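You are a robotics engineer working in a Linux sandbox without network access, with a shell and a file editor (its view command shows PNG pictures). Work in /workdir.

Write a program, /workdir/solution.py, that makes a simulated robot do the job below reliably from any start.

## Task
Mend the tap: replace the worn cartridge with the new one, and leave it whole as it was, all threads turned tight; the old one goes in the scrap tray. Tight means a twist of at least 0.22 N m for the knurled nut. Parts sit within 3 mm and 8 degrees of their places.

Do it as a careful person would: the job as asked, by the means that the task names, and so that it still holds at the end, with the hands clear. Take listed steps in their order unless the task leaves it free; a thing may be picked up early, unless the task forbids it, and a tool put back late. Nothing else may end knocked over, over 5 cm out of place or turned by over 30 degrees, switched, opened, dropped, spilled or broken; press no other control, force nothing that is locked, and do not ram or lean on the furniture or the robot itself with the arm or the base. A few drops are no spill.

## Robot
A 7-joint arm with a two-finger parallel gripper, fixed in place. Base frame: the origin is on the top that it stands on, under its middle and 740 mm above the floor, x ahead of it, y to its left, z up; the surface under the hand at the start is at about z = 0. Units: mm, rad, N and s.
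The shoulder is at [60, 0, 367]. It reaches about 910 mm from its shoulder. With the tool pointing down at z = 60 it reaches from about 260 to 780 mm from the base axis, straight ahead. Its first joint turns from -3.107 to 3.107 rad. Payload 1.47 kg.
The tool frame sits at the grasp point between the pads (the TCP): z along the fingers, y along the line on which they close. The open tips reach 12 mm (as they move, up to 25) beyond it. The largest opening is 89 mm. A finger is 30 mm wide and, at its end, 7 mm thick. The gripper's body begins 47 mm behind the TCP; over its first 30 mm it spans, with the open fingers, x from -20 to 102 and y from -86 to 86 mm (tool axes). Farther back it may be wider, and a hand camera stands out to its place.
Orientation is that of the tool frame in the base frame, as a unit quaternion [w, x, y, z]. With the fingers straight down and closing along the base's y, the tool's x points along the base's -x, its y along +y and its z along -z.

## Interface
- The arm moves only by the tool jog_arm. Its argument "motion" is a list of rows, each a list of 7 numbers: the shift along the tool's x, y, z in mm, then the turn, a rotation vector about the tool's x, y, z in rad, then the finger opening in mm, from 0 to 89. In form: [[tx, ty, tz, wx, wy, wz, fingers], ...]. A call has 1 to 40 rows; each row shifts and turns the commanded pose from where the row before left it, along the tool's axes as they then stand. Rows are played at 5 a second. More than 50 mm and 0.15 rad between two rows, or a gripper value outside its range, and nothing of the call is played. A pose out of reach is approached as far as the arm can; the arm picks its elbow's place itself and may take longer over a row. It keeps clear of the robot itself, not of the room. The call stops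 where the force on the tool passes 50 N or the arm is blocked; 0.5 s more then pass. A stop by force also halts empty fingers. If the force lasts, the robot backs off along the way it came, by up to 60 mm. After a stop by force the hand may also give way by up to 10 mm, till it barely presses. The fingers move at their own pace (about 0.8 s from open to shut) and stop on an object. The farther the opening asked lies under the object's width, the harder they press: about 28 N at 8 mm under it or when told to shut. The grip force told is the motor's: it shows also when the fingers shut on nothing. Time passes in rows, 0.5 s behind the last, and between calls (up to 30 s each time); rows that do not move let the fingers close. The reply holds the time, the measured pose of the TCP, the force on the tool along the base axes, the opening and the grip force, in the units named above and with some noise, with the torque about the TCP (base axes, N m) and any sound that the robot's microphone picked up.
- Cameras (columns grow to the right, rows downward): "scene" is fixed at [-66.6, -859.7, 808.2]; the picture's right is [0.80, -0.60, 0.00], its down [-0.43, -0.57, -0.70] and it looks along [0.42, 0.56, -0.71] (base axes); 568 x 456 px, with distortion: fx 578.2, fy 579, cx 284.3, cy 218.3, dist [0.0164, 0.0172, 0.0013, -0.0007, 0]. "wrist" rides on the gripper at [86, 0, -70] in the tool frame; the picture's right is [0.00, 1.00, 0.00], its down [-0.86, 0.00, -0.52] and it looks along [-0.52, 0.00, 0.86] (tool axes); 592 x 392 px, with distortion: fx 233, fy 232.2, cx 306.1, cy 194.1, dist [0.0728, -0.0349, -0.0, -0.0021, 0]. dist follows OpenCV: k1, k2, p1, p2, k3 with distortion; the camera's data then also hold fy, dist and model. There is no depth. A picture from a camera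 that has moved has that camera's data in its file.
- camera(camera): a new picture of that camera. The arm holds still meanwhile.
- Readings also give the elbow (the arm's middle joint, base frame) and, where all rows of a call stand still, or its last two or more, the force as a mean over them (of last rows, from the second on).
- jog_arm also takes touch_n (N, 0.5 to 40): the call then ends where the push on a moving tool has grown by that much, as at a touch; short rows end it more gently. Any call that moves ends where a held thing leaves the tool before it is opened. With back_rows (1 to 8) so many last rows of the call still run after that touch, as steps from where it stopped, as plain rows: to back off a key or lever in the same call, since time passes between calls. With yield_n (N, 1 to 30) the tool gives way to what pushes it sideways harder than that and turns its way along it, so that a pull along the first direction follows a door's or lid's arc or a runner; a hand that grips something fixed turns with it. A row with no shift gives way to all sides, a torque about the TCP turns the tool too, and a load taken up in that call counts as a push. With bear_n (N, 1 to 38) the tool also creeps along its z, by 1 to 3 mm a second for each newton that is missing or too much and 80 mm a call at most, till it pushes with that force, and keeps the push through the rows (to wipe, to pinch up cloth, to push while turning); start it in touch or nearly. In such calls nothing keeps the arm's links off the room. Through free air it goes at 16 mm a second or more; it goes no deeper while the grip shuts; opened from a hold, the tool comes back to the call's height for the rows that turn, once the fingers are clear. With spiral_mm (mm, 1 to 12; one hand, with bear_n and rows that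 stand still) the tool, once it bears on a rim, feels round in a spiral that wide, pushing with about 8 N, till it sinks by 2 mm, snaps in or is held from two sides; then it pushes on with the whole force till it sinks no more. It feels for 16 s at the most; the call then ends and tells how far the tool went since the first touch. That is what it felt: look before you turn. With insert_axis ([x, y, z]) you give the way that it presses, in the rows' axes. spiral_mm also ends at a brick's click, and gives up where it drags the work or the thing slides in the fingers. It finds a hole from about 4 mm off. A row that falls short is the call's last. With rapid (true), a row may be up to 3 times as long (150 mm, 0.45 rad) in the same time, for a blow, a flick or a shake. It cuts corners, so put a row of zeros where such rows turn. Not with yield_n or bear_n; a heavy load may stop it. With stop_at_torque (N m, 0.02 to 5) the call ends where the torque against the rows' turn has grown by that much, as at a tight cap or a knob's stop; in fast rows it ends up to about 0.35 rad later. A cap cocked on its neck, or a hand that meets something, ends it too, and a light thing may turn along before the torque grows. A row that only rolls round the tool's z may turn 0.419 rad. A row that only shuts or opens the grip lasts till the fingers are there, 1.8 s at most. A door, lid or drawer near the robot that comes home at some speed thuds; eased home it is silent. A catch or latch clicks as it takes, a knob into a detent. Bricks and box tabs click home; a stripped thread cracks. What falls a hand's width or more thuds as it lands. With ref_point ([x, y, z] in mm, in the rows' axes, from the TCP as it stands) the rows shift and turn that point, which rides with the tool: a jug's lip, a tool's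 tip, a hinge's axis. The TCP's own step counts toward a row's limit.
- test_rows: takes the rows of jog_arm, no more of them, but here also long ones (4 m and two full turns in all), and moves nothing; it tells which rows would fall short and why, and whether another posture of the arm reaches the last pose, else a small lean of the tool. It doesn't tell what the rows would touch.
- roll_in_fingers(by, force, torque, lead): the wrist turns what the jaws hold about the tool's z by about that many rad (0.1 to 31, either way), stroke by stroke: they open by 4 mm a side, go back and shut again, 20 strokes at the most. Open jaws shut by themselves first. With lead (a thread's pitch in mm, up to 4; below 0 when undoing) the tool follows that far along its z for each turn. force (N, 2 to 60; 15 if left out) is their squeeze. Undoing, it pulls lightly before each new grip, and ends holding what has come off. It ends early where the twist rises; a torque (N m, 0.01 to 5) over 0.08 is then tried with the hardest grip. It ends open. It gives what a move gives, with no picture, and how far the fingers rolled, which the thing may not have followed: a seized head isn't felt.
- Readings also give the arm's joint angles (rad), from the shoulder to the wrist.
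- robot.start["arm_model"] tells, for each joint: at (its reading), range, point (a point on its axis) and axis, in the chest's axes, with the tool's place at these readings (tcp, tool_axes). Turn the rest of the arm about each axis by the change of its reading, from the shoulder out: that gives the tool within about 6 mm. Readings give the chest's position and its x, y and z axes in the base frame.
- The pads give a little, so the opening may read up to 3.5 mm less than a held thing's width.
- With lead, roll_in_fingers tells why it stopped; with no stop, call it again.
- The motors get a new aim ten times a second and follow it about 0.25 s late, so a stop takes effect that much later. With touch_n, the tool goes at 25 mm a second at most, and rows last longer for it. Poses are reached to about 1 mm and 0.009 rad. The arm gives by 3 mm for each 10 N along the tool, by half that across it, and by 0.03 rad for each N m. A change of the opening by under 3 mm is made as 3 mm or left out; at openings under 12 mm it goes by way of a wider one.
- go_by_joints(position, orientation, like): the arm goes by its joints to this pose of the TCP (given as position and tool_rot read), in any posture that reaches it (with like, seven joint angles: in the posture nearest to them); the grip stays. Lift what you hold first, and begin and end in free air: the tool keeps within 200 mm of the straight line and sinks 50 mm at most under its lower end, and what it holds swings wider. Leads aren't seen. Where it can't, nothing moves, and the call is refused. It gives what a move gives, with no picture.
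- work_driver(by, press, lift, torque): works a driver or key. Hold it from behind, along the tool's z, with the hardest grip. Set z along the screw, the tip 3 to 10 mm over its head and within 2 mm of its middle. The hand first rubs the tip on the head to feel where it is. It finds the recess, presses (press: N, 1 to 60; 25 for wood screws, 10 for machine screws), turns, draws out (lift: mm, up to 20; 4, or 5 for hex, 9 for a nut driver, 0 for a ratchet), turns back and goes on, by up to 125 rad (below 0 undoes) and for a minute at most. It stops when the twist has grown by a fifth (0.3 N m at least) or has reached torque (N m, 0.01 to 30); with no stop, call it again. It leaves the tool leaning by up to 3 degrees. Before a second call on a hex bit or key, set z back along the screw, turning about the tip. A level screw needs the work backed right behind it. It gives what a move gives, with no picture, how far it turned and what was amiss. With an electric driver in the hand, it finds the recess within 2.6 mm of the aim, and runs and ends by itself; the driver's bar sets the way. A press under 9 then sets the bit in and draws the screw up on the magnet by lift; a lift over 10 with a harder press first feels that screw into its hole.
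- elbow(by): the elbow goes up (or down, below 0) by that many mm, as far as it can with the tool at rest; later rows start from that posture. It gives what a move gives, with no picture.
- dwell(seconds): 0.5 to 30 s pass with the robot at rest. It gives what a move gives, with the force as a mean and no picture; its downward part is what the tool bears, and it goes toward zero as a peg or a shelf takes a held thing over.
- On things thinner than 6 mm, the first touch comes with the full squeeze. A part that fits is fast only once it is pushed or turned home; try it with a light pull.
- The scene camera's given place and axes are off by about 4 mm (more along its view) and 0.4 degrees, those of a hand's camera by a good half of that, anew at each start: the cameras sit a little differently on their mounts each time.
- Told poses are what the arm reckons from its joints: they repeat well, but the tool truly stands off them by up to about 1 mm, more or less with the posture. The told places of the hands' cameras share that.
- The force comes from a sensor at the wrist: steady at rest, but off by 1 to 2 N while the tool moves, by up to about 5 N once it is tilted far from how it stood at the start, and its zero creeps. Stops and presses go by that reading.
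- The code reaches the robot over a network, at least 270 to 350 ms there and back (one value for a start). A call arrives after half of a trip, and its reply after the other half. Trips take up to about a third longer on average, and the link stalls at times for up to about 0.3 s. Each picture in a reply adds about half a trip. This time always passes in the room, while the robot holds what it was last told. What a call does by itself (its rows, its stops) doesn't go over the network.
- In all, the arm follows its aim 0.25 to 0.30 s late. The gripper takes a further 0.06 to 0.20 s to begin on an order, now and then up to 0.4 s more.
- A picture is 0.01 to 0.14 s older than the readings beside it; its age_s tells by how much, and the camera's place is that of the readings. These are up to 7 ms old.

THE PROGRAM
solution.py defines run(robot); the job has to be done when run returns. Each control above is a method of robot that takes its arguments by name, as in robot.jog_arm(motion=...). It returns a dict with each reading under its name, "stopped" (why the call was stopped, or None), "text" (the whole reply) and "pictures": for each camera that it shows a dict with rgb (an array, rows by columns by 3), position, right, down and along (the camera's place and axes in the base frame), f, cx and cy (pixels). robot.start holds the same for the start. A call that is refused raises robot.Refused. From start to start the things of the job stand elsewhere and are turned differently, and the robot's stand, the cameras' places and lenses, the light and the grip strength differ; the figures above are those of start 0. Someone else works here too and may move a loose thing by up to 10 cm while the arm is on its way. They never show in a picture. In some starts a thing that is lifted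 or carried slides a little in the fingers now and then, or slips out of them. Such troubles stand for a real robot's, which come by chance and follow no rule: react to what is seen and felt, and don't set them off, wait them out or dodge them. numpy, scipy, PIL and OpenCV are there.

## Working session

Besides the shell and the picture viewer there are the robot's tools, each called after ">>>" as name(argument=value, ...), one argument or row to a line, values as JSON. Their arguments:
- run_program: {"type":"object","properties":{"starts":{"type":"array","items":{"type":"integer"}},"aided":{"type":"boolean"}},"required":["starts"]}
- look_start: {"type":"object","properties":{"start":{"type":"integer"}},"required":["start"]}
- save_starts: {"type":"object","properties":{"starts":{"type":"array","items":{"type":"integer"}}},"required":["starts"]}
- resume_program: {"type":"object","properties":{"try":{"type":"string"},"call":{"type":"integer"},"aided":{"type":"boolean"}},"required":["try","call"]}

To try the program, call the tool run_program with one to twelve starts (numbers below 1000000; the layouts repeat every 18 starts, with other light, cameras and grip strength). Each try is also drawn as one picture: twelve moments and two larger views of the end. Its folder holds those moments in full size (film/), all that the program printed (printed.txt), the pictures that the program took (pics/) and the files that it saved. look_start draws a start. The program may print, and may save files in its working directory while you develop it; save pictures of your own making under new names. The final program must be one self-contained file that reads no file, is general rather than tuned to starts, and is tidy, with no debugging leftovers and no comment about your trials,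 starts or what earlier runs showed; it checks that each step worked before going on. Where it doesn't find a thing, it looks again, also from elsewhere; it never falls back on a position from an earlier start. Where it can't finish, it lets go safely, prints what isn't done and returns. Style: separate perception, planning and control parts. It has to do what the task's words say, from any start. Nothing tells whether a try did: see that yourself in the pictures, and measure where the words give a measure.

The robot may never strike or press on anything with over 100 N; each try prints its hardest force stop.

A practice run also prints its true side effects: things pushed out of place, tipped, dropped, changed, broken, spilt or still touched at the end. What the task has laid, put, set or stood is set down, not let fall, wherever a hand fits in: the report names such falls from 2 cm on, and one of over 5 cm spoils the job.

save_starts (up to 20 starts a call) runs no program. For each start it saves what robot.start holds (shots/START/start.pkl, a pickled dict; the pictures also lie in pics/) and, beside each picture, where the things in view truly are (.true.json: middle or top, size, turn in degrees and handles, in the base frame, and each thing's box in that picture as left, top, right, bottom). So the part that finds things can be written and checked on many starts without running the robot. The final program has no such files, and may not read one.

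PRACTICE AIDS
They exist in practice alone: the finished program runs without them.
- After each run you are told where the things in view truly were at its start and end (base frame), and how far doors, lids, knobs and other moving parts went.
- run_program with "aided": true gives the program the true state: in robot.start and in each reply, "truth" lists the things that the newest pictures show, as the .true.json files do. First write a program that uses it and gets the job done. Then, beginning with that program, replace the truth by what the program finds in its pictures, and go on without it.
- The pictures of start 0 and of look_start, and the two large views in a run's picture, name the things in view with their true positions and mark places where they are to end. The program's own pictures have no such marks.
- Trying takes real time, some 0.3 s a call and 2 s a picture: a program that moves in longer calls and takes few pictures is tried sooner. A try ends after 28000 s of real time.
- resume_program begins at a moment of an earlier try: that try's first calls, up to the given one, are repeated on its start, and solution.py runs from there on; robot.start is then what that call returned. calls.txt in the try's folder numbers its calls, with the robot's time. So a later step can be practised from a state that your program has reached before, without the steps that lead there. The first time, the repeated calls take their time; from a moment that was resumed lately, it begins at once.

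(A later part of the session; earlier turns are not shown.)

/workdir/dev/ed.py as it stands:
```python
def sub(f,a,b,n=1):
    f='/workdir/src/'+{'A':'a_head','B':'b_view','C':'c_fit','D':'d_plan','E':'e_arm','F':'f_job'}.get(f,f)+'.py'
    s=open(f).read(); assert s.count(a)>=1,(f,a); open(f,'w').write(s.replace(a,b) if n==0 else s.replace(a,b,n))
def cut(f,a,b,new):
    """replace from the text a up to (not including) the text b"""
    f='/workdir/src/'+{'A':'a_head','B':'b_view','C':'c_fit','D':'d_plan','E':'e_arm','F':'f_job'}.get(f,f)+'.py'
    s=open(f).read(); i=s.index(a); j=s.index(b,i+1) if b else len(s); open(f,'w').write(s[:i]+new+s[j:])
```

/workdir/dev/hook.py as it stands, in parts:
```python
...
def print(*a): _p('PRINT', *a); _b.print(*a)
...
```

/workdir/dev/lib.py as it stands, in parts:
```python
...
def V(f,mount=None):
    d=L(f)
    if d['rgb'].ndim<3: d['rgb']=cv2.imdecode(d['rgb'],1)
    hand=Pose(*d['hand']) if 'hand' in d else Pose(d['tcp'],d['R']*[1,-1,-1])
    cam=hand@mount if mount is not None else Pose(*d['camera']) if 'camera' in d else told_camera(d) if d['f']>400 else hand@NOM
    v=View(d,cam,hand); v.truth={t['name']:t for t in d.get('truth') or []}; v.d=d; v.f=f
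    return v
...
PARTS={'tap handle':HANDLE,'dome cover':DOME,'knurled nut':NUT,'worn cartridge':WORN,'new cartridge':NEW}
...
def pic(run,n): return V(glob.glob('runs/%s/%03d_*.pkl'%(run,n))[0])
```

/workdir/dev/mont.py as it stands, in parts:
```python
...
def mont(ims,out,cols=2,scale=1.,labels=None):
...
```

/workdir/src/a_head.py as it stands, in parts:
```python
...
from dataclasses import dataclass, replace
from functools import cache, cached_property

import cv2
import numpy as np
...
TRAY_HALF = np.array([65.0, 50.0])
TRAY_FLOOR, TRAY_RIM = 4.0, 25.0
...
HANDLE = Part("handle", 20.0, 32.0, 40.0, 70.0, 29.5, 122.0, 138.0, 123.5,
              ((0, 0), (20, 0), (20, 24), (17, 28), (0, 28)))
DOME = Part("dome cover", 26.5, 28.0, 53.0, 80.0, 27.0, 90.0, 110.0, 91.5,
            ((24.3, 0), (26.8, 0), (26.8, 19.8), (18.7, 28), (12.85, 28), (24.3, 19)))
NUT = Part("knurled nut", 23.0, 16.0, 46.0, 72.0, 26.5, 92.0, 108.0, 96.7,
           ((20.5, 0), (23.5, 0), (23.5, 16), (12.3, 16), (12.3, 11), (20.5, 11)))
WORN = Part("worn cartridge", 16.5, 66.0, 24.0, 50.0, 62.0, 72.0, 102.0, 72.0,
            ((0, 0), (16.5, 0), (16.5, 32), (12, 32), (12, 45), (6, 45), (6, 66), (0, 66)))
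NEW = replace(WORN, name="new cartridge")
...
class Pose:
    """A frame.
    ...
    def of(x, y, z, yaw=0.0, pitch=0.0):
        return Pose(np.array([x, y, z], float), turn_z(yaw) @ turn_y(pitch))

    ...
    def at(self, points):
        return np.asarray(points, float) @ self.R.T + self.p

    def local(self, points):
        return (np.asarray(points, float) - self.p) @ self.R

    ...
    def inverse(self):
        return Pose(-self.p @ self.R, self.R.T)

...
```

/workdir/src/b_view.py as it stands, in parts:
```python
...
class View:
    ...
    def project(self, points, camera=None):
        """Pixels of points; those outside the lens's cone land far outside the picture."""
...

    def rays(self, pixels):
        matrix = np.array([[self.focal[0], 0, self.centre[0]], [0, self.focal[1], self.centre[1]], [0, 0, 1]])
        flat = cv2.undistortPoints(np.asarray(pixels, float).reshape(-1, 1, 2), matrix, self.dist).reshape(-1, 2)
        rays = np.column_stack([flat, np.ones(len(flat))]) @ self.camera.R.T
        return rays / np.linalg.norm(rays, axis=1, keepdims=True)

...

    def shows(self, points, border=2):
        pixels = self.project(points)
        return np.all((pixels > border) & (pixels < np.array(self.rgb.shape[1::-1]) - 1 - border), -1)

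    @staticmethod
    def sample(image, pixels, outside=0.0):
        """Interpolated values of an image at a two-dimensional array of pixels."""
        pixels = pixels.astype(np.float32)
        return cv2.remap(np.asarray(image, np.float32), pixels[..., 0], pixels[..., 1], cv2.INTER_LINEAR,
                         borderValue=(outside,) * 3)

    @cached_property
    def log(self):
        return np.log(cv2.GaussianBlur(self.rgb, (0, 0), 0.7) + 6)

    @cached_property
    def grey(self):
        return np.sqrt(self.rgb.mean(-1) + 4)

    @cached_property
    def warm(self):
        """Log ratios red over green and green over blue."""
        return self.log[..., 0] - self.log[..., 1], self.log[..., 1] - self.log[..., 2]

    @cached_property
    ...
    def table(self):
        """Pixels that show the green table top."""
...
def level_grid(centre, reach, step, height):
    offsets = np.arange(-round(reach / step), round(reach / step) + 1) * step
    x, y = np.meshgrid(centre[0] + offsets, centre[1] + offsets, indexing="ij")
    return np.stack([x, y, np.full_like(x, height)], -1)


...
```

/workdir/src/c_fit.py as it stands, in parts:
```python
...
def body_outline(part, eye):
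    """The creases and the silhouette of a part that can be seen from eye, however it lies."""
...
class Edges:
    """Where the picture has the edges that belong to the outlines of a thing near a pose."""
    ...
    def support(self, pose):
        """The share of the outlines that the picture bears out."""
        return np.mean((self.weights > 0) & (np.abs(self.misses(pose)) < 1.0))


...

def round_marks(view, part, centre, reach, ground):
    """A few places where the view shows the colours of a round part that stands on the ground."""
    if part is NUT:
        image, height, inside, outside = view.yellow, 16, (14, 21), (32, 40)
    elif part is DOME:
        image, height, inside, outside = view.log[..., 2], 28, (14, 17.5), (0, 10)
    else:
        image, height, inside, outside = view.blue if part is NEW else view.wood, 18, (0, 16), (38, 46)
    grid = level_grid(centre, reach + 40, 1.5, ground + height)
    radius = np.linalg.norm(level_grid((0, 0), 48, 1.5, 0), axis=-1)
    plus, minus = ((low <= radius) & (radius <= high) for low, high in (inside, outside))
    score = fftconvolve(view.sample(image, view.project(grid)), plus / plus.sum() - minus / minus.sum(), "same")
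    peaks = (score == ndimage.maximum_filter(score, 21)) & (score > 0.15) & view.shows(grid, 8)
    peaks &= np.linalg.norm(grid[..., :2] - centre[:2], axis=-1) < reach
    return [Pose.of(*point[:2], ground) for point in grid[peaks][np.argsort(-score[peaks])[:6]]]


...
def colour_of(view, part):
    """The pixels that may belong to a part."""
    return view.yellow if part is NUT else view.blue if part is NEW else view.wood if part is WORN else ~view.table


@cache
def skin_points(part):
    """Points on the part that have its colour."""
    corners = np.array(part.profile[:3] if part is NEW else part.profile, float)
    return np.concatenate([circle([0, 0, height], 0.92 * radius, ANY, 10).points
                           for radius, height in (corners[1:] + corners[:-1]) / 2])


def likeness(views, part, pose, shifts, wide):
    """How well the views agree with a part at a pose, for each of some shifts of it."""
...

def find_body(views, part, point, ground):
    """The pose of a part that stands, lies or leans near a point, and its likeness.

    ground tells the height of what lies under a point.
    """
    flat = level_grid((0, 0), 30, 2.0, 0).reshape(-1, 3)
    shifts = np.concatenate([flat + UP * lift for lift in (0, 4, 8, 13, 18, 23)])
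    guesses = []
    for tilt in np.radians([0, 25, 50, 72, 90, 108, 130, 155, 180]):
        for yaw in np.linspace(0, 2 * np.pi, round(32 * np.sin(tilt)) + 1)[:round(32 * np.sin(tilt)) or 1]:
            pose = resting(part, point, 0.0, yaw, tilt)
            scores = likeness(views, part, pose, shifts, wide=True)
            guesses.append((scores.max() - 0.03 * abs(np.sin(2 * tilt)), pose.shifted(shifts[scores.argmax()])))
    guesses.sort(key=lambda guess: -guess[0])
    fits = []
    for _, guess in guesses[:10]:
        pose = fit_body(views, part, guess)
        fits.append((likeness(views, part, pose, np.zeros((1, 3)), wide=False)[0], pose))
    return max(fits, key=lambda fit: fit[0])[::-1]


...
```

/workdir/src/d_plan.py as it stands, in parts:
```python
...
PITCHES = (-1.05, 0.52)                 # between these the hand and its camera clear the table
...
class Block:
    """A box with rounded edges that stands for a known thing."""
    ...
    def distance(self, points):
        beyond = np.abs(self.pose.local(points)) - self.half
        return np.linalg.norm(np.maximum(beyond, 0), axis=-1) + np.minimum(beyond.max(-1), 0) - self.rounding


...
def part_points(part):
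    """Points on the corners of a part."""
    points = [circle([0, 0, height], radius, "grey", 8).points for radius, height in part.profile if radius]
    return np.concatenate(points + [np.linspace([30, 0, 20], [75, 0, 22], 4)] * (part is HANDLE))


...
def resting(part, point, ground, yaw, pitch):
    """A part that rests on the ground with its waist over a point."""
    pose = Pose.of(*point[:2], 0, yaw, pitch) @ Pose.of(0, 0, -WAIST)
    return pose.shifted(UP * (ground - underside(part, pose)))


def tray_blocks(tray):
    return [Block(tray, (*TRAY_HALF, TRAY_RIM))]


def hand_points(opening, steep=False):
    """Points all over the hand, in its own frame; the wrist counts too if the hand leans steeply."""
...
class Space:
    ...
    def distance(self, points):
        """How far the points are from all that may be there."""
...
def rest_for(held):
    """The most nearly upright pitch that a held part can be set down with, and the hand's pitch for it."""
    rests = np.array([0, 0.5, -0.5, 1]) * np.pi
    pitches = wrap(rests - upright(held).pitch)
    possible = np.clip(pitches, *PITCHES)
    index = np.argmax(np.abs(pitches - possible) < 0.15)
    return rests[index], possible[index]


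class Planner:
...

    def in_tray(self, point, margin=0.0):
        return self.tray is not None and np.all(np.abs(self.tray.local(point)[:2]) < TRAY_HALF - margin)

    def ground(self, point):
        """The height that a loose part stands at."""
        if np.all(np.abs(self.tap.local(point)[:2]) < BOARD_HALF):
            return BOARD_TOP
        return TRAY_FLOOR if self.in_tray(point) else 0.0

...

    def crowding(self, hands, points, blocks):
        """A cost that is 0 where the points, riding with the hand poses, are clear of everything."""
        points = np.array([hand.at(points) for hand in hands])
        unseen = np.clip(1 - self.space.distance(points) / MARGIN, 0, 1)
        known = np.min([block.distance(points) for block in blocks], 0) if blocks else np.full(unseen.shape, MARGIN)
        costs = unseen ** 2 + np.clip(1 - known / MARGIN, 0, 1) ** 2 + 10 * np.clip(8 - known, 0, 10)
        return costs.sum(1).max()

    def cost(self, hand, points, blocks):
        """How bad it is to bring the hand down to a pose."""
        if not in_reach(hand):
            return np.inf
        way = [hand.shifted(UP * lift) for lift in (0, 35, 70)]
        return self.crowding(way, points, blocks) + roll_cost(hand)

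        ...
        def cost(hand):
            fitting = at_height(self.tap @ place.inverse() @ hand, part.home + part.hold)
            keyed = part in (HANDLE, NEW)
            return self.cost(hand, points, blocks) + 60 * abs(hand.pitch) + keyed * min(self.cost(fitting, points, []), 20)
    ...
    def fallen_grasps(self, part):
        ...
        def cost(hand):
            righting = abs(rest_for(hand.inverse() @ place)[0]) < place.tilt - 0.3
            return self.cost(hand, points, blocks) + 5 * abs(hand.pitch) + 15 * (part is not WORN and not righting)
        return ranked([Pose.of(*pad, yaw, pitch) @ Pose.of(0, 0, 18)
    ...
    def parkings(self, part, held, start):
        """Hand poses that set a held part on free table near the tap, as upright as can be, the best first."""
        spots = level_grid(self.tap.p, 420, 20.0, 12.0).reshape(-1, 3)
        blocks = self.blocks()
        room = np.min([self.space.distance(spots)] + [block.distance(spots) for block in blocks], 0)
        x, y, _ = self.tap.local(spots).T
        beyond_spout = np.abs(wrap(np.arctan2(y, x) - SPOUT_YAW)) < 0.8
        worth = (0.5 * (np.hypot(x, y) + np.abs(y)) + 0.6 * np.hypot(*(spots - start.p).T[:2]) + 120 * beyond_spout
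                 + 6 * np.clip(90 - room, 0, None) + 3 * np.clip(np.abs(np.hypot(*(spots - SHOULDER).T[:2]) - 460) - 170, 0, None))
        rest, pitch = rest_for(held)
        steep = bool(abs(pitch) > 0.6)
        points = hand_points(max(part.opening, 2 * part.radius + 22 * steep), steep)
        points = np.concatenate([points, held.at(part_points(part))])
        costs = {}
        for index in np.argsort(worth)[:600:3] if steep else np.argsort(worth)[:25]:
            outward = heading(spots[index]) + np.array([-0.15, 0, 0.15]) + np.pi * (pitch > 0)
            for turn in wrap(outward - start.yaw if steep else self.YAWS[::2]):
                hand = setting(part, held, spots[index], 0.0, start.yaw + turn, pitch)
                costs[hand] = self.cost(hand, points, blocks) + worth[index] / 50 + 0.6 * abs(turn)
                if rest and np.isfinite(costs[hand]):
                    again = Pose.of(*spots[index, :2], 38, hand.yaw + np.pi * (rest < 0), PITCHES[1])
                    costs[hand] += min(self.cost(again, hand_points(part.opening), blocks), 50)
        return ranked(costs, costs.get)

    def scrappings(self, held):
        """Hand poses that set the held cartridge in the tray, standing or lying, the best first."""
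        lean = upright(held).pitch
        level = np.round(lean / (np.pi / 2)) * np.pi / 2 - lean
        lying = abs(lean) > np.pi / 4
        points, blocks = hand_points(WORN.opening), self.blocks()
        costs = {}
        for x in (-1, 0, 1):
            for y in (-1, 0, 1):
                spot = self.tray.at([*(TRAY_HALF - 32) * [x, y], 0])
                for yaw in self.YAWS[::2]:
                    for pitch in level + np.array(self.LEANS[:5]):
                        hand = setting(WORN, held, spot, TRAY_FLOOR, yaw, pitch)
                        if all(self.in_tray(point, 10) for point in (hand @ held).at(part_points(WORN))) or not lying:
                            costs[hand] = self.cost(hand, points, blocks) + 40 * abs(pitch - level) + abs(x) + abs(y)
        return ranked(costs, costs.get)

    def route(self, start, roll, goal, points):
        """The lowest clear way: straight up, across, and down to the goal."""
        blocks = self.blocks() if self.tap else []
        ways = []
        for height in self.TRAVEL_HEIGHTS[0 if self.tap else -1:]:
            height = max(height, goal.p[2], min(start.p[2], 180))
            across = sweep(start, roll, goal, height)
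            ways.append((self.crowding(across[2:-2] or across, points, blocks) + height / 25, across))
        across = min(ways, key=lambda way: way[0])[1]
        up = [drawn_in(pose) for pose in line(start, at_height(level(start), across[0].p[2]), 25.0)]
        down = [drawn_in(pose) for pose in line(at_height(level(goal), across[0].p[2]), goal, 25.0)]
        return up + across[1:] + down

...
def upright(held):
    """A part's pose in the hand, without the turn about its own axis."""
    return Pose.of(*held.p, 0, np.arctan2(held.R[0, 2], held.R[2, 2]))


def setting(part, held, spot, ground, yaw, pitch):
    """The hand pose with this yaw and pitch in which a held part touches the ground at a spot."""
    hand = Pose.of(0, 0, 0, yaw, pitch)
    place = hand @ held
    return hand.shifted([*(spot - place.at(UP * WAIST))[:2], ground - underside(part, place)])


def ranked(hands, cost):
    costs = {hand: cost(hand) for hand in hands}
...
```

```bash
cd /workdir; sed -n 322,375p src/f_job.py; ls runs | tail -20; cat dev/t17.py; cat dev/mont.py; ls runs/029_start103 | head -60; nproc
```

```text
    # ---------------------------------------------------------------- the steps

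    def is_on_tap(self, part):
        return part in self.plan.places and self.plan.on_tap(self.plan.places[part])

    def pull_off(self, part):
        """Pulls the handle or the dome off the tap and parks it."""
        if not self.is_on_tap(part):
            return
        fast = self.plan.places[part].p[2] == part.home
        view = self.take_from_tap(part, (0, np.pi) if part is HANDLE else (np.pi / 2, -np.pi / 2))
        if fast:
            self.plan.tap = at_height(Pose((view.hand @ self.held).p, self.plan.tap.R), 0)
        if fast and part is DOME:
            seen, support = fit_part(view, part, self.plan.home(part), STANDING)
            bias = view.hand.R.T @ (seen.p - self.plan.home(part).p)
            if support >= SURE and np.linalg.norm(bias) < 3:
                self.arm.mount = self.arm.mount.shifted(-bias)
                self.gripped = self.gripped.shifted(-bias)
        self.arm.rise(18, step=1.5)
        self.lift_clear()
        self.park()

    def lift_clear(self):
        self.arm.rise(max(CLEAR - (self.arm.pose @ self.held).p[2], 5), step=5.0)

    def unscrew(self):
        """Turns the nut off the tap and parks it."""
        if not self.is_on_tap(NUT):
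            return
        self.reach_round(NUT, self.plan.YAWS)
        self.arm.opening = 0.0
        for _ in range(8):
            if "come off" in self.arm.screw(-2 * np.pi, force=30, torque=1.0):
                break
        else:
            raise Trouble("the nut does not come off")
        place, _ = fit_part(self.look(), NUT, at_height(self.plan.tap, self.arm.pose.p[2] - NUT.hold), ON_AXIS)
        self.note_grip(NUT, place)
        self.lift_clear()
        self.park()

    def scrap(self):
        """Takes the worn cartridge to the scrap tray."""
        if self.is_on_tap(WORN):
            self.take_from_tap(WORN, self.plan.YAWS)
            self.arm.rise(45, step=3.0)
        elif WORN in self.plan.places and self.plan.in_tray(self.plan.places[WORN].p):
            return
        else:
            self.take_loose(WORN)
        self.plan.tray = self.plan.tray or self.seek(find_tray)
        for _ in range(TRIES):
024_start8
025_start0
025_start1
025_start12
025_start15
025_start16
025_start3
026_start1
026_start10
026_start15
027_start101
027_start102
027_start103
027_start104
027_start105
027_start106
028_start103
029_start102
029_start103
029_start105
exec(open('dev/lib.py').read())
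NAME={v:k for k,v in PARTS.items()}
ims=[]
for a in sys.argv[1:]:
    run,n,part,*more=a.split(':'); part=globals()[part]
    fs=[f for f in sorted(glob.glob('runs/%s/*.pkl'%run)) if int(f.split('/')[-1][:3])>=int(n) and (more or 'shoot' in f or 'inspect' in f)][:int(more[0]) if more else 3]
    vs=[V(f) for f in fs]
    t=[v.truth[NAME[part]] for v in vs if NAME[part] in v.truth][0]
    t0=time.time(); c=np.array(t['centre'],float)
    q,s=find_body(vs,part,c+[9,-7,0],None)
    print(a,'like %.2f'%s,'tilt %.0f/%d'%(np.degrees(q.tilt),t['tilt']),'err',(q.at(UP*part.height/2)-c).round(1),'under %.1f'%underside(part,q),'%.1fs'%(time.time()-t0))
    for v in vs[:3]: ims.append(show(v,None,[],42,3,centre=c)); ims[-1]=show(v,q,[body_outline(part,q.local(v.camera.p))],42,3,centre=c)
    while len(ims)%3: ims.append(ims[-1]*0)
mont(ims,'/tmp/m.png',6,1)
import sys,pickle,numpy as np,cv2
def load(f):
    if f.endswith('.pkl'): return pickle.load(open(f,'rb'))['rgb']
    return cv2.imread(f)[:,:,::-1]
def mont(ims,out,cols=2,scale=1.,labels=None):
    ims=[cv2.resize(np.ascontiguousarray(i),None,fx=scale,fy=scale,interpolation=cv2.INTER_CUBIC) for i in ims]
    H=max(i.shape[0] for i in ims);W=max(i.shape[1] for i in ims)
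    rows=(len(ims)+cols-1)//cols
    o=np.zeros((rows*H,cols*W,3),np.uint8)
    for j,i in enumerate(ims):
        o[(j//cols)*H:(j//cols)*H+i.shape[0],(j%cols)*W:(j%cols)*W+i.shape[1]]=i
        if labels: cv2.putText(o,str(labels[j]),((j%cols)*W+3,(j//cols)*H+14),0,0.45,(255,255,0),1,cv2.LINE_AA)
    cv2.imwrite(out,o[:,:,::-1])
if __name__=='__main__':
    out,cols,scale=sys.argv[1],int(sys.argv[2]),float(sys.argv[3])
    fs=sys.argv[4:]
    crop=None
    if fs[0].startswith('c='): crop=list(map(int,fs[0][2:].split(',')));fs=fs[1:]
    ims=[load(f) for f in fs]
    if crop: ims=[i[crop[1]:crop[3],crop[0]:crop[2]] for i in ims]
    mont(ims,out,cols,scale,[f.split('/')[-1] for f in fs])
001_survey.pkl
002_survey.pkl
003_survey.pkl
004_survey.pkl
005_survey.pkl
006_survey.pkl
007_note_grip.pkl
008_park.pkl
009_check_hold.pkl
010_note_grip.pkl
011_park.pkl
012_check_hold.pkl
013_unscrew.pkl
014_note_grip.pkl
015_park.pkl
016_check_hold.pkl
017__shoot.pkl
018__shoot.pkl
019__shoot.pkl
020_park.pkl
021__shoot.pkl
022__shoot.pkl
023__shoot.pkl
024_park.pkl
025__shoot.pkl
026__shoot.pkl
027__shoot.pkl
028_park.pkl
029__shoot.pkl
030__shoot.pkl
031__shoot.pkl
032_park.pkl
033__shoot.pkl
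034__shoot.pkl
035__shoot.pkl
036__shoot.pkl
037__shoot.pkl
038__shoot.pkl
039_park.pkl
040__shoot.pkl
041__shoot.pkl
042__shoot.pkl
calls.txt
film
film.png
log.txt
pics
printed.txt
solution.py
2
```

View /workdir/start0/pics/000_scene.png

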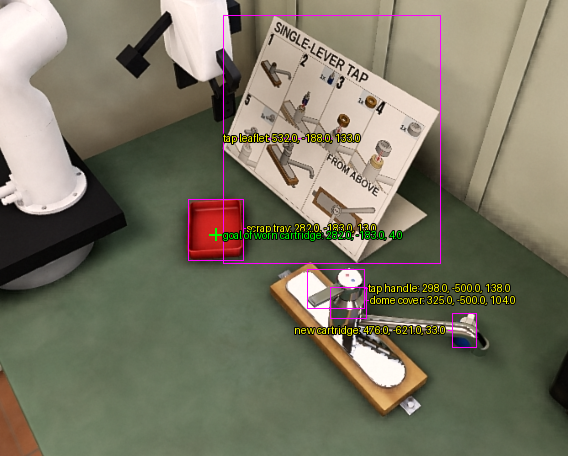

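```bash
cd /workdir; cat dev/t14.py; python3 dev/t14.py '02[0-9]*' 2>&1 | tail -50; python3 dev/t14.py '01[0-9]*' 2>&1 | tail -30
```

```text
exec(open('dev/lib.py').read())
for d in sorted(glob.glob('runs/'+sys.argv[1])):
    try: L_=open(d+'/log.txt').read().split('\n')
    except: continue
    rs=sorted(glob.glob(d+'/*_retrieve.pkl')); k=0
    for i,l in enumerate(L_):
        if 'PRINT Mishap' in l and 'slipped' in l:
            j=i
            while 'RAISED' in L_[j-1]: j-=1
            ctx=[m.group(1) for x in L_[:j] for m in [re.match(r'\s*(\w+) t=',x)] if m][-2:]
            name=l.split('the ')[1].split(' slipped')[0]
            m=re.search(r'\[(.*?)\]',L_[j-1]); p=np.array(m.group(1).split(),float) if m else np.zeros(3)
            if k>=len(rs): continue
            n=int(rs[k].split('/')[-1][:3]); k+=1
            for q in range(6):
                try: v=pic(d[5:],n+q)
                except: break
                t=v.truth.get({'handle':'tap handle'}.get(name,name))
                if t: break
            tap=Pose(*v.d['tap'])
            print(d[5:],n,name,ctx,'hand',tap.local(p).round(),'->',t and (tap.local(t['centre']).round(),t['tilt']))
024_start10 9 handle ['spot', 'set_down'] hand [183. -15.  90.] -> (array([179., -50.,  16.]), 0)
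024_start10 16 knurled nut ['choose', 'travel'] hand [326. 299.   0.] -> (array([ 80., -53.,   8.]), 180)
024_start8 18 worn cartridge ['travel', 'note_grip'] hand [  0.   1. 173.] -> (array([ -0.,  -0., 110.]), 4)
025_start1 18 worn cartridge ['choose', 'travel'] hand [  75. -141.  179.] -> (array([ 81., -24.,  16.]), 90)
025_start15 8 handle ['choose', 'travel'] hand [ 41.  -4. 200.] -> (array([ 277., -103.,   16.]), 0)
025_start15 26 dome cover ['travel', 'set_down'] hand [140.   1.  58.] -> (array([102.,  -1.,  14.]), 0)
025_start15 32 worn cartridge ['travel', 'note_grip'] hand [  0.   0. 157.] -> (array([  3.,  -1., 105.]), 0)
025_start3 32 new cartridge ['note_grip', 'travel'] hand [326. 401.   0.] -> (array([  3., 156.,  27.]), 66)
027_start104 15 knurled nut ['note_grip', 'lift_clear'] hand [  0.   0. 151.] -> (array([  0.,  -0., 104.]), 0)
027_start104 51 handle ['close_in', 'note_grip'] hand [143.   0.  67.] -> (array([150.,  14.,  16.]), 0)
027_start105 33 knurled nut ['close_in', 'note_grip'] hand [260.   2.  66.] -> (array([260.,   2.,   8.]), 0)
027_start106 18 worn cartridge ['choose', 'travel'] hand [324. 301.   0.] -> (array([ 85., -93.,  15.]), 90)
```

```bash
cd /workdir; cat > /tmp/a.py <<'E'
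exec(open('dev/lib.py').read())
ims=[pic(r,n).rgb.astype(np.uint8) for r,n in (('027_start106',18),('027_start106',19),('027_start106',20),('025_start3',32),('024_start10',17),('029_start103',34))]
mont(ims,'/tmp/m.png',2,1)
E
python3 /tmp/a.py
```

```text
(no output)
```

View /tmp/m.png

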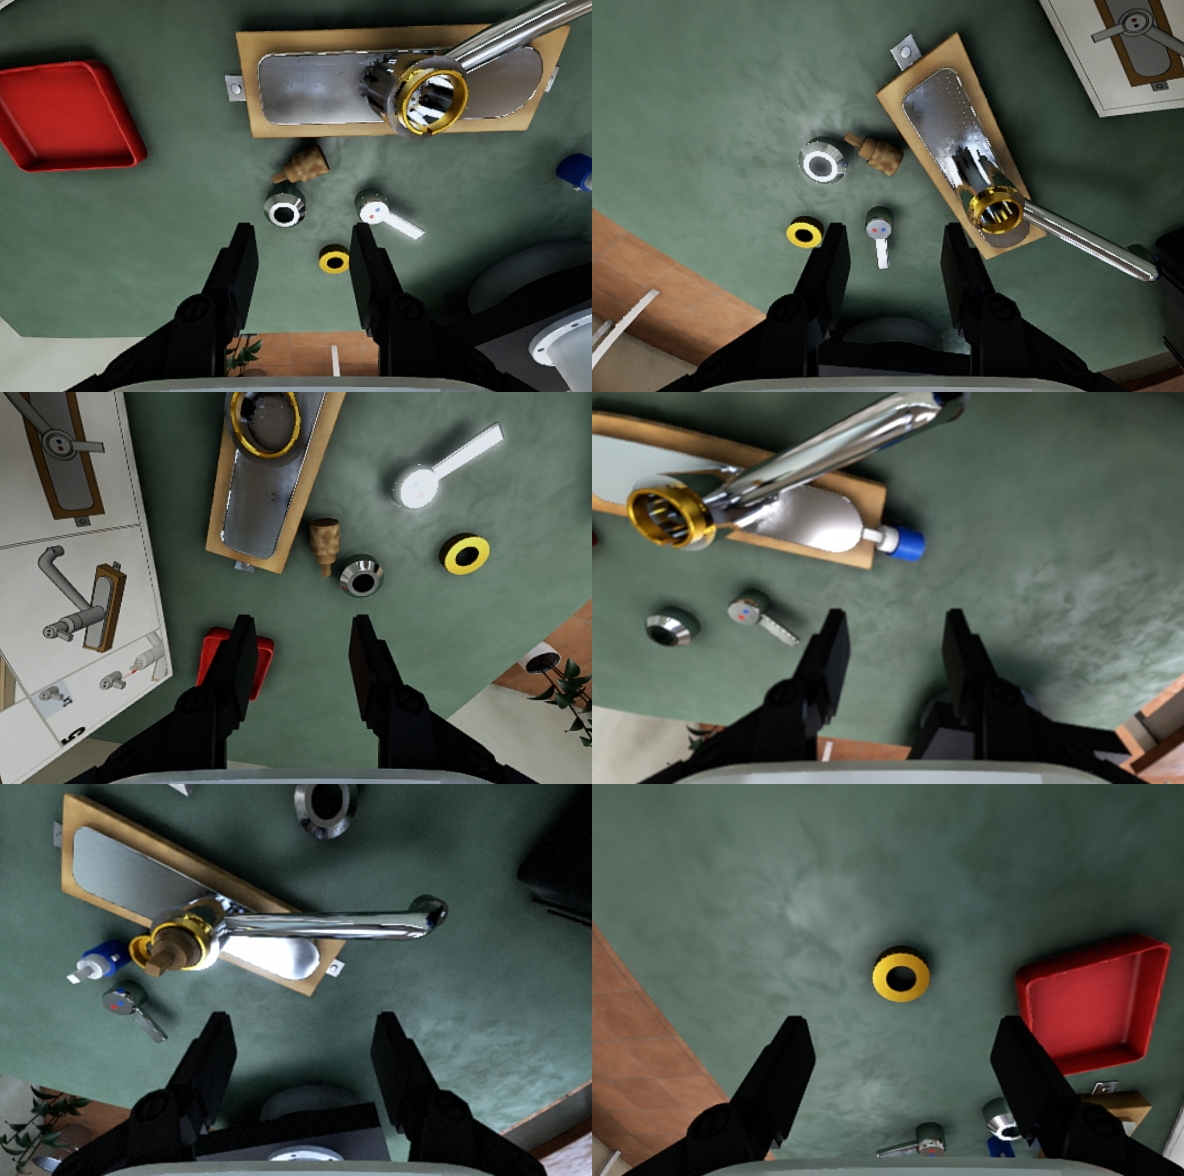

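```bash
cd /workdir; cp -r src /tmp/src_029; cat > /tmp/e.py <<'E'
exec(open('/workdir/dev/ed.py').read())
# ---- perception
cut('B','    def rays(self','    def shows(self','')
sub('C','''def find_body(views, part, point, ground):
    """The pose of a part that stands, lies or leans near a point, and its likeness.

    ground tells the height of what lies under a point.
    """''','''def find_body(views, part, point):
    """The pose of a part that stands, lies or leans near a point and a little over it, and its likeness."""''')
sub('C','resting(part, point, 0.0, yaw, tilt)','resting(part, point, point[2], yaw, tilt)')
sub('C','''    peaks = (score == ndimage.maximum_filter(score, 21)) & (score > 0.15) & view.shows(grid, 8)
    peaks &= np.linalg.norm(grid[..., :2] - centre[:2], axis=-1) < reach
    return [Pose.of(*point[:2], ground) for point in grid[peaks][np.argsort(-score[peaks])[:6]]]
''','''    near = view.shows(grid, 8) & (np.linalg.norm(grid[..., :2] - centre[:2], axis=-1) < reach)
    return [Pose.of(*point[:2], ground) for point in peaks(grid, score, near & (score > 0.15), 21)[:6]]
''')
sub('C','''    radius = np.linalg.norm(level_grid((0, 0), 48, 1.5, 0), axis=-1)
    plus, minus = ((low <= radius) & (radius <= high) for low, high in (inside, outside))
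    score = fftconvolve(view.sample(image, view.project(grid)), plus / plus.sum() - minus / minus.sum(), "same")
''','''    score = ring_contrast(view.sample(image, view.project(grid)), 1.5, inside, outside)
''')
sub('C','''def round_marks(''','''def ring_contrast(image, step, inside, outside):
    """For each cell of a level grid, the mean over one ring round it less that over another."""
    radius = np.linalg.norm(level_grid((0, 0), max(inside + outside), step, 0), axis=-1)
    plus, minus = ((low <= radius) & (radius <= high) for low, high in (inside, outside))
    return fftconvolve(image, plus / plus.sum() - minus / minus.sum(), "same")


def peaks(grid, score, allowed, size):
    """The allowed points of a grid where the score is the highest in a window, the best first."""
    chosen = allowed & (score == ndimage.maximum_filter(score, size))
    return grid[chosen][np.argsort(-score[chosen])]


def round_marks(''')
sub('C','''@cache
def skin_points(''','''def find_strays(view, part, centre, reach, in_sight):
    """Points of the table, the likeliest first, where a view shows a patch of a part's colour and size.

    in_sight tells for points whether nothing that is known stands between them and the camera.
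    """
    grid = level_grid(centre, reach, 4.0, 14.0)
    patches = view.sample(colour_of(view, part), view.project(grid)) * view.shows(grid)
    patches[patches > 0] *= in_sight(grid[patches > 0], view)
    score = ring_contrast(patches, 4.0, (0, part.radius), (48, 60))
    return peaks(grid * [1, 1, 0], score, score > 0.2, 13)


@cache
def skin_points(''')
# ---- planning
sub('D','''    return [Block(tray, (*TRAY_HALF, TRAY_RIM))]''','''    """The four walls."""
    x, y = TRAY_HALF - 2
    return [Block(tray @ Pose.of(*middle, 0), (*half, TRAY_RIM)) for sign in (-1, 1)
            for middle, half in (((sign * x, 0), (2, y)), ((0, sign * y), (x, 2)))]''')
sub('D','''    """The most nearly upright pitch that a held part can be set down with, and the hand's pitch for it."""''',
'''    """The most nearly upright pitch for a held part to rest with, the hand's pitch for it, and what that lacks."""''')
sub('D','''    index = np.argmax(np.abs(pitches - possible) < 0.15)
    return rests[index], possible[index]''','''    lacks = np.abs(pitches - possible)
    index = np.argmax(lacks < 0.15)
    return rests[index], possible[index], lacks[index]''')
sub('D','''            righting = abs(rest_for(hand.inverse() @ place)[0]) < place.tilt - 0.3
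            return self.cost(hand, points, blocks) + 5 * abs(hand.pitch) + 15 * (part is not WORN and not righting)''',
'''            rest, _, lack = rest_for(hand.inverse() @ place)
            righting = 15 * (abs(rest) > place.tilt - 0.3) + 120 * lack
            return self.cost(hand, points, blocks) + 5 * abs(hand.pitch) + righting * (part is not WORN)''')
sub('D','''        rest, pitch = rest_for(held)
''','''        worth += 1000 * (room < 60)
        rest, pitch, _ = rest_for(held)
''')
cut('D','    def scrappings(','    def route(','''    def scrappings(self, held):
        """Hand poses that set the held cartridge in the tray, standing or lying, the best first."""
        lean = upright(held).pitch
        square = np.round(lean / (np.pi / 2)) * np.pi / 2 - lean
        points, blocks = hand_points(WORN.opening), self.blocks()
        costs = {}
        for x, y in product((-1, 0, 1), repeat=2):
            spot = self.tray.at([*(TRAY_HALF - 32) * [x, y], 0])
            for yaw, more in product(self.tray.yaw + self.YAWS[::2], self.LEANS[:5]):
                hand = setting(WORN, held, spot, TRAY_FLOOR, yaw, np.clip(square + more, *PITCHES))
                if self.tray_holds(hand @ held, 12):
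                    costs[hand] = self.cost(hand, points, blocks) + 40 * abs(hand.pitch - square) + abs(x) + abs(y)
        return ranked(costs, costs.get)

''')
sub('D','''    def ground(self, point):''','''    def tray_holds(self, place, margin=0.0):
        """Whether all of the worn cartridge is over the tray."""
        return self.in_tray(place.at(part_points(WORN)), margin)

    def ground(self, point):''')
sub('D','''np.all(np.abs(self.tray.local(point)[:2]) < TRAY_HALF - margin)''','''np.all(np.abs(self.tray.local(points)[..., :2]) < TRAY_HALF - margin)''')
sub('D','def in_tray(self, point, margin','def in_tray(self, points, margin')
sub('D','''    def crowding(self''','''    def in_sight(self, points, view):
        """Whether only empty room lies between a wrist camera and each of some points near the table."""
        fingers = Block(view.hand @ Pose.of(0, 0, 30), (20, 95, 55))
        rays = points[:, None] + np.linspace(-0.06, 0.9, 25)[:, None] * (view.camera.p - points)[:, None]
        room = np.min([self.space.distance(rays)] + [block.distance(rays) for block in self.blocks() + [fingers]], 0)
        return np.all(room > 3, 1)

    def crowding(self''')
sub('A','from functools import cache, cached_property\n','from functools import cache, cached_property\nfrom itertools import product\n')
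E
python3 /tmp/e.py; cat > dev/t18.py <<'E'
# likeness of wrong parts / wrong places
exec(open('dev/lib.py').read())
NAME={v:k for k,v in PARTS.items()}
for a in sys.argv[1:]:
    run,n,part,*more=a.split(':'); part=globals()[part]
    fs=[f for f in sorted(glob.glob('runs/%s/*.pkl'%run)) if int(f.split('/')[-1][:3])>=int(n) and (more or 'shoot' in f or 'inspect' in f)][:int(more[0]) if more else 3]
    vs=[V(f) for f in fs]
    t=[v.truth[NAME[part]] for v in vs if NAME[part] in v.truth][0]
    c=np.array(t['centre'],float)*[1,1,0]
    tap=Pose(*vs[0].d['tap'])
    print(a,'tilt',t['tilt'],'at',' '.join('%s %.2f'%(p.name[:4],find_body(vs,p,c)[1]) for p in (NUT,DOME,HANDLE,WORN,NEW)),
      '| board',' '.join('%s %.2f'%(p.name[:4],find_body(vs,p,tap.at([0,-80,0]))[1]) for p in (NUT,DOME,WORN,NEW)),flush=True)
E
python3 dev/t18.py 029_start103:17:NUT 029_start103:21:NUT 029_start103:25:NUT 029_start103:36:DOME 029_start103:40:DOME 027_start106:18:WORN:3 025_start3:32:NEW:3
```

```text
029_start103:17:NUT tilt 0 at knur 1.09 dome 0.63 hand 0.84 worn 0.44 new  0.33 | board knur 0.30 dome 0.45 worn 0.36 new  0.22
029_start103:21:NUT tilt 90 at knur 0.84 dome 0.50 hand 0.56 worn 0.57 new  0.34 | board knur 0.36 dome 0.51 worn 0.38 new  0.24
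029_start103:25:NUT tilt 180 at knur 0.98 dome 0.66 hand 0.80 worn 0.46 new  0.33 | board knur 0.21 dome 0.36 worn 0.33 new  0.24
029_start103:36:DOME tilt 0 at knur 0.42 dome 0.91 hand 0.85 worn 0.37 new  0.36 | board knur 0.33 dome 0.59 worn 0.50 new  0.27
029_start103:40:DOME tilt 180 at knur 0.51 dome 0.81 hand 0.69 worn 0.35 new  0.35 | board knur 0.31 dome 0.48 worn 0.36 new  0.25
027_start106:18:WORN:3 tilt 90 at knur 0.48 dome 0.56 hand 0.62 worn 0.72 new  0.44 | board knur 0.48 dome 0.66 worn 0.39 new  0.28
025_start3:32:NEW:3 tilt 66 at knur 0.41 dome 0.70 hand 0.66 worn 0.60 new  0.82 | board knur 0.47 dome 0.61 worn 0.55 new  0.36
```

```bash
cd /workdir; cat > /tmp/e.py <<'E'
exec(open('/workdir/dev/ed.py').read())
sub('C','''    return view.yellow if part is NUT else view.blue if part is NEW else view.wood if part is WORN else ~view.table
''','''    return view.yellow if part is NUT else view.blue if part is NEW else view.wood if part is WORN else view.steel
''')
sub('B','''    @cached_property
    def ridges(''','''    @cached_property
    def steel(self):
        return ~(self.table | self.wood | self.red | self.yellow | self.blue)

    @cached_property
    def ridges(''')
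E
python3 /tmp/e.py; cat > dev/t18.py <<'E'
# likeness of wrong parts / wrong places
exec(open('dev/lib.py').read())
NAME={v:k for k,v in PARTS.items()}
def comp(vs,p,c):
    q,l=find_body(vs,p,c)
    col=np.mean([v.sample(colour_of(v,p),v.project(q.at(skin_points(p)))[None]).mean() for v in vs])
    sup=[Edges(v,q,[body_outline(p,q.local(v.camera.p))],2).support(q) for v in vs]
    return '%s %.2f(r%.2f c%.2f s%.2f t%d)'%(p.name[:4],l,l-0.3*col,col,np.mean(sup),np.degrees(q.tilt))
for a in sys.argv[1:]:
    run,n,part,*more=a.split(':'); part=globals()[part]
    fs=[f for f in sorted(glob.glob('runs/%s/*.pkl'%run)) if int(f.split('/')[-1][:3])>=int(n) and (more or 'shoot' in f or 'inspect' in f)][:int(more[0]) if more else 3]
    vs=[V(f) for f in fs]
    t=[v.truth[NAME[part]] for v in vs if NAME[part] in v.truth][0]
    c=np.array(t['centre'],float)*[1,1,0]
    tap=Pose(*vs[0].d['tap'])
    print(a,'tilt',t['tilt'],'TRUE',comp(vs,part,c),'\n   ',' '.join(comp(vs,p,c) for p in (NUT,DOME,HANDLE,WORN) if p is not part),
      '\n    board',' '.join(comp(vs,p,tap.at([0,-80,0])) for p in (DOME,WORN)),flush=True)
E
(python3 dev/t18.py 029_start103:21:NUT 029_start103:25:NUT 029_start103:36:DOME 029_start103:40:DOME > /tmp/o1 &  python3 dev/t18.py 027_start106:18:WORN:3 025_start3:32:NEW:3 025_start1:18:WORN:3 027_start104:51:HANDLE:1 > /tmp/o2; wait); cat /tmp/o1 /tmp/o2; grep -h -A1 "SHOOT" runs/029*/log.txt | grep -v "^--" | grep SHOOT
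```

```text
029_start103:21:NUT tilt 90 TRUE knur 0.84(r0.58 c0.87 s0.75 t89) 
    dome 0.38(r0.37 c0.04 s0.35 t87) hand 0.34(r0.34 c0.03 s0.33 t42) worn 0.57(r0.34 c0.75 s0.28 t154) 
    board dome 0.46(r0.26 c0.67 s0.30 t102) worn 0.38(r0.21 c0.57 s0.21 t62)
029_start103:25:NUT tilt 180 TRUE knur 0.98(r0.73 c0.84 s0.66 t179) 
    dome 0.46(r0.43 c0.09 s0.31 t7) hand 0.59(r0.58 c0.05 s0.40 t176) worn 0.46(r0.31 c0.51 s0.26 t135) 
    board dome 0.28(r0.16 c0.41 s0.11 t76) worn 0.33(r0.21 c0.42 s0.21 t92)
029_start103:36:DOME tilt 0 TRUE dome 0.90(r0.65 c0.83 s0.71 t0) 
    knur 0.42(r0.42 c0.00 s0.28 t25) hand 0.85(r0.55 c1.00 s0.49 t7) worn 0.37(r0.37 c0.00 s0.31 t136) 
    board dome 0.57(r0.29 c0.94 s0.36 t74) worn 0.50(r0.24 c0.86 s0.31 t77)
029_start103:40:DOME tilt 180 TRUE dome 0.81(r0.61 c0.69 s0.70 t179) 
    knur 0.51(r0.51 c0.00 s0.45 t22) hand 0.69(r0.46 c0.79 s0.42 t25) worn 0.35(r0.35 c0.00 s0.37 t129) 
    board dome 0.48(r0.28 c0.66 s0.35 t154) worn 0.36(r0.17 c0.63 s0.22 t89)
027_start106:18:WORN:3 tilt 90 TRUE worn 0.72(r0.44 c0.92 s0.69 t90) 
    knur 0.48(r0.48 c0.00 s0.58 t84) dome 0.54(r0.30 c0.78 s0.28 t21) hand 0.63(r0.35 c0.91 s0.35 t31) 
    board dome 0.60(r0.31 c0.96 s0.43 t105) worn 0.39(r0.19 c0.67 s0.27 t83)
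025_start3:32:NEW:3 tilt 66 TRUE new  0.82(r0.54 c0.94 s0.60 t63) 
    knur 0.41(r0.41 c0.00 s0.37 t107) dome 0.54(r0.40 c0.46 s0.32 t87) hand 0.57(r0.36 c0.71 s0.37 t174) worn 0.60(r0.35 c0.85 s0.34 t133) 
    board dome 0.47(r0.30 c0.57 s0.33 t92) worn 0.55(r0.33 c0.75 s0.30 t107)
025_start1:18:WORN:3 tilt 90 TRUE worn 0.72(r0.46 c0.86 s0.58 t92) 
    knur 0.37(r0.37 c0.01 s0.47 t91) dome 0.40(r0.21 c0.61 s0.32 t48) hand 0.46(r0.28 c0.59 s0.35 t133) 
    board dome 0.71(r0.41 c0.99 s0.47 t109) worn 0.45(r0.27 c0.59 s0.27 t175)
027_start104:51:HANDLE:1 tilt 0 TRUE hand 0.77(r0.57 c0.68 s0.63 t3) 
    knur 0.64(r0.64 c0.00 s0.82 t90) dome 0.64(r0.43 c0.70 s0.68 t88) worn 0.68(r0.68 c0.00 s0.75 t157) 
    board dome 0.66(r0.43 c0.76 s0.52 t73) worn 0.42(r0.31 c0.36 s0.35 t128)
SHOOT 17 knurled nut up [439.3, -6.2, 0.0] [0.0, 0.0, 1.0]
SHOOT 21 knurled nut side [538.4, -45.9, 23.5] [-0.97, 0.244, -0.0]
SHOOT 25 knurled nut inverted [438.0, -5.4, 23.5] [-0.97, 0.245, -0.0]
SHOOT 29 knurled nut side [443.3, -22.1, 23.5] [-0.268, 0.964, 0.0]
SHOOT 33 knurled nut up [538.1, -26.0, 0.0] [0.0, 0.0, 1.0]
SHOOT 36 dome cover up [339.6, 94.2, 0.0] [0.0, 0.0, 1.0]
SHOOT 17 knurled nut up [285.5, -11.6, 0.0] [0.0, 0.0, 1.0]
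SHOOT 21 knurled nut side [465.4, 226.0, 23.5] [-0.876, -0.482, -0.0]
SHOOT 25 knurled nut inverted [486.3, 346.9, 16.0] [0.0, 0.0, -1.0]
SHOOT 29 knurled nut side [473.5, 294.7, 23.5] [0.714, 0.7, 0.0]
SHOOT 33 knurled nut up [486.0, 346.5, 0.0] [0.0, 0.0, 1.0]
SHOOT 36 dome cover up [405.6, 106.7, 0.0] [0.0, 0.0, 1.0]
SHOOT 40 dome cover side [454.1, 274.1, 26.8] [-0.73, -0.683, -0.0]
SHOOT 17 knurled nut up [64.8, 500.3, 0.0] [0.0, 0.0, 1.0]
SHOOT 21 knurled nut side [45.1, 558.2, 23.5] [0.173, -0.985, -0.0]
SHOOT 25 knurled nut inverted [44.8, 580.2, 16.0] [-0.0, 0.0, -1.0]
SHOOT 29 knurled nut side [86.3, 542.7, 23.5] [-0.102, 0.995, 0.0]
SHOOT 33 knurled nut up [64.9, 579.5, 0.0] [0.0, 0.0, 1.0]
SHOOT 36 dome cover up [184.9, 499.1, 0.0] [0.0, 0.0, 1.0]
SHOOT 40 dome cover side [145.0, 573.9, 26.8] [0.002, -1.0, -0.0]
```

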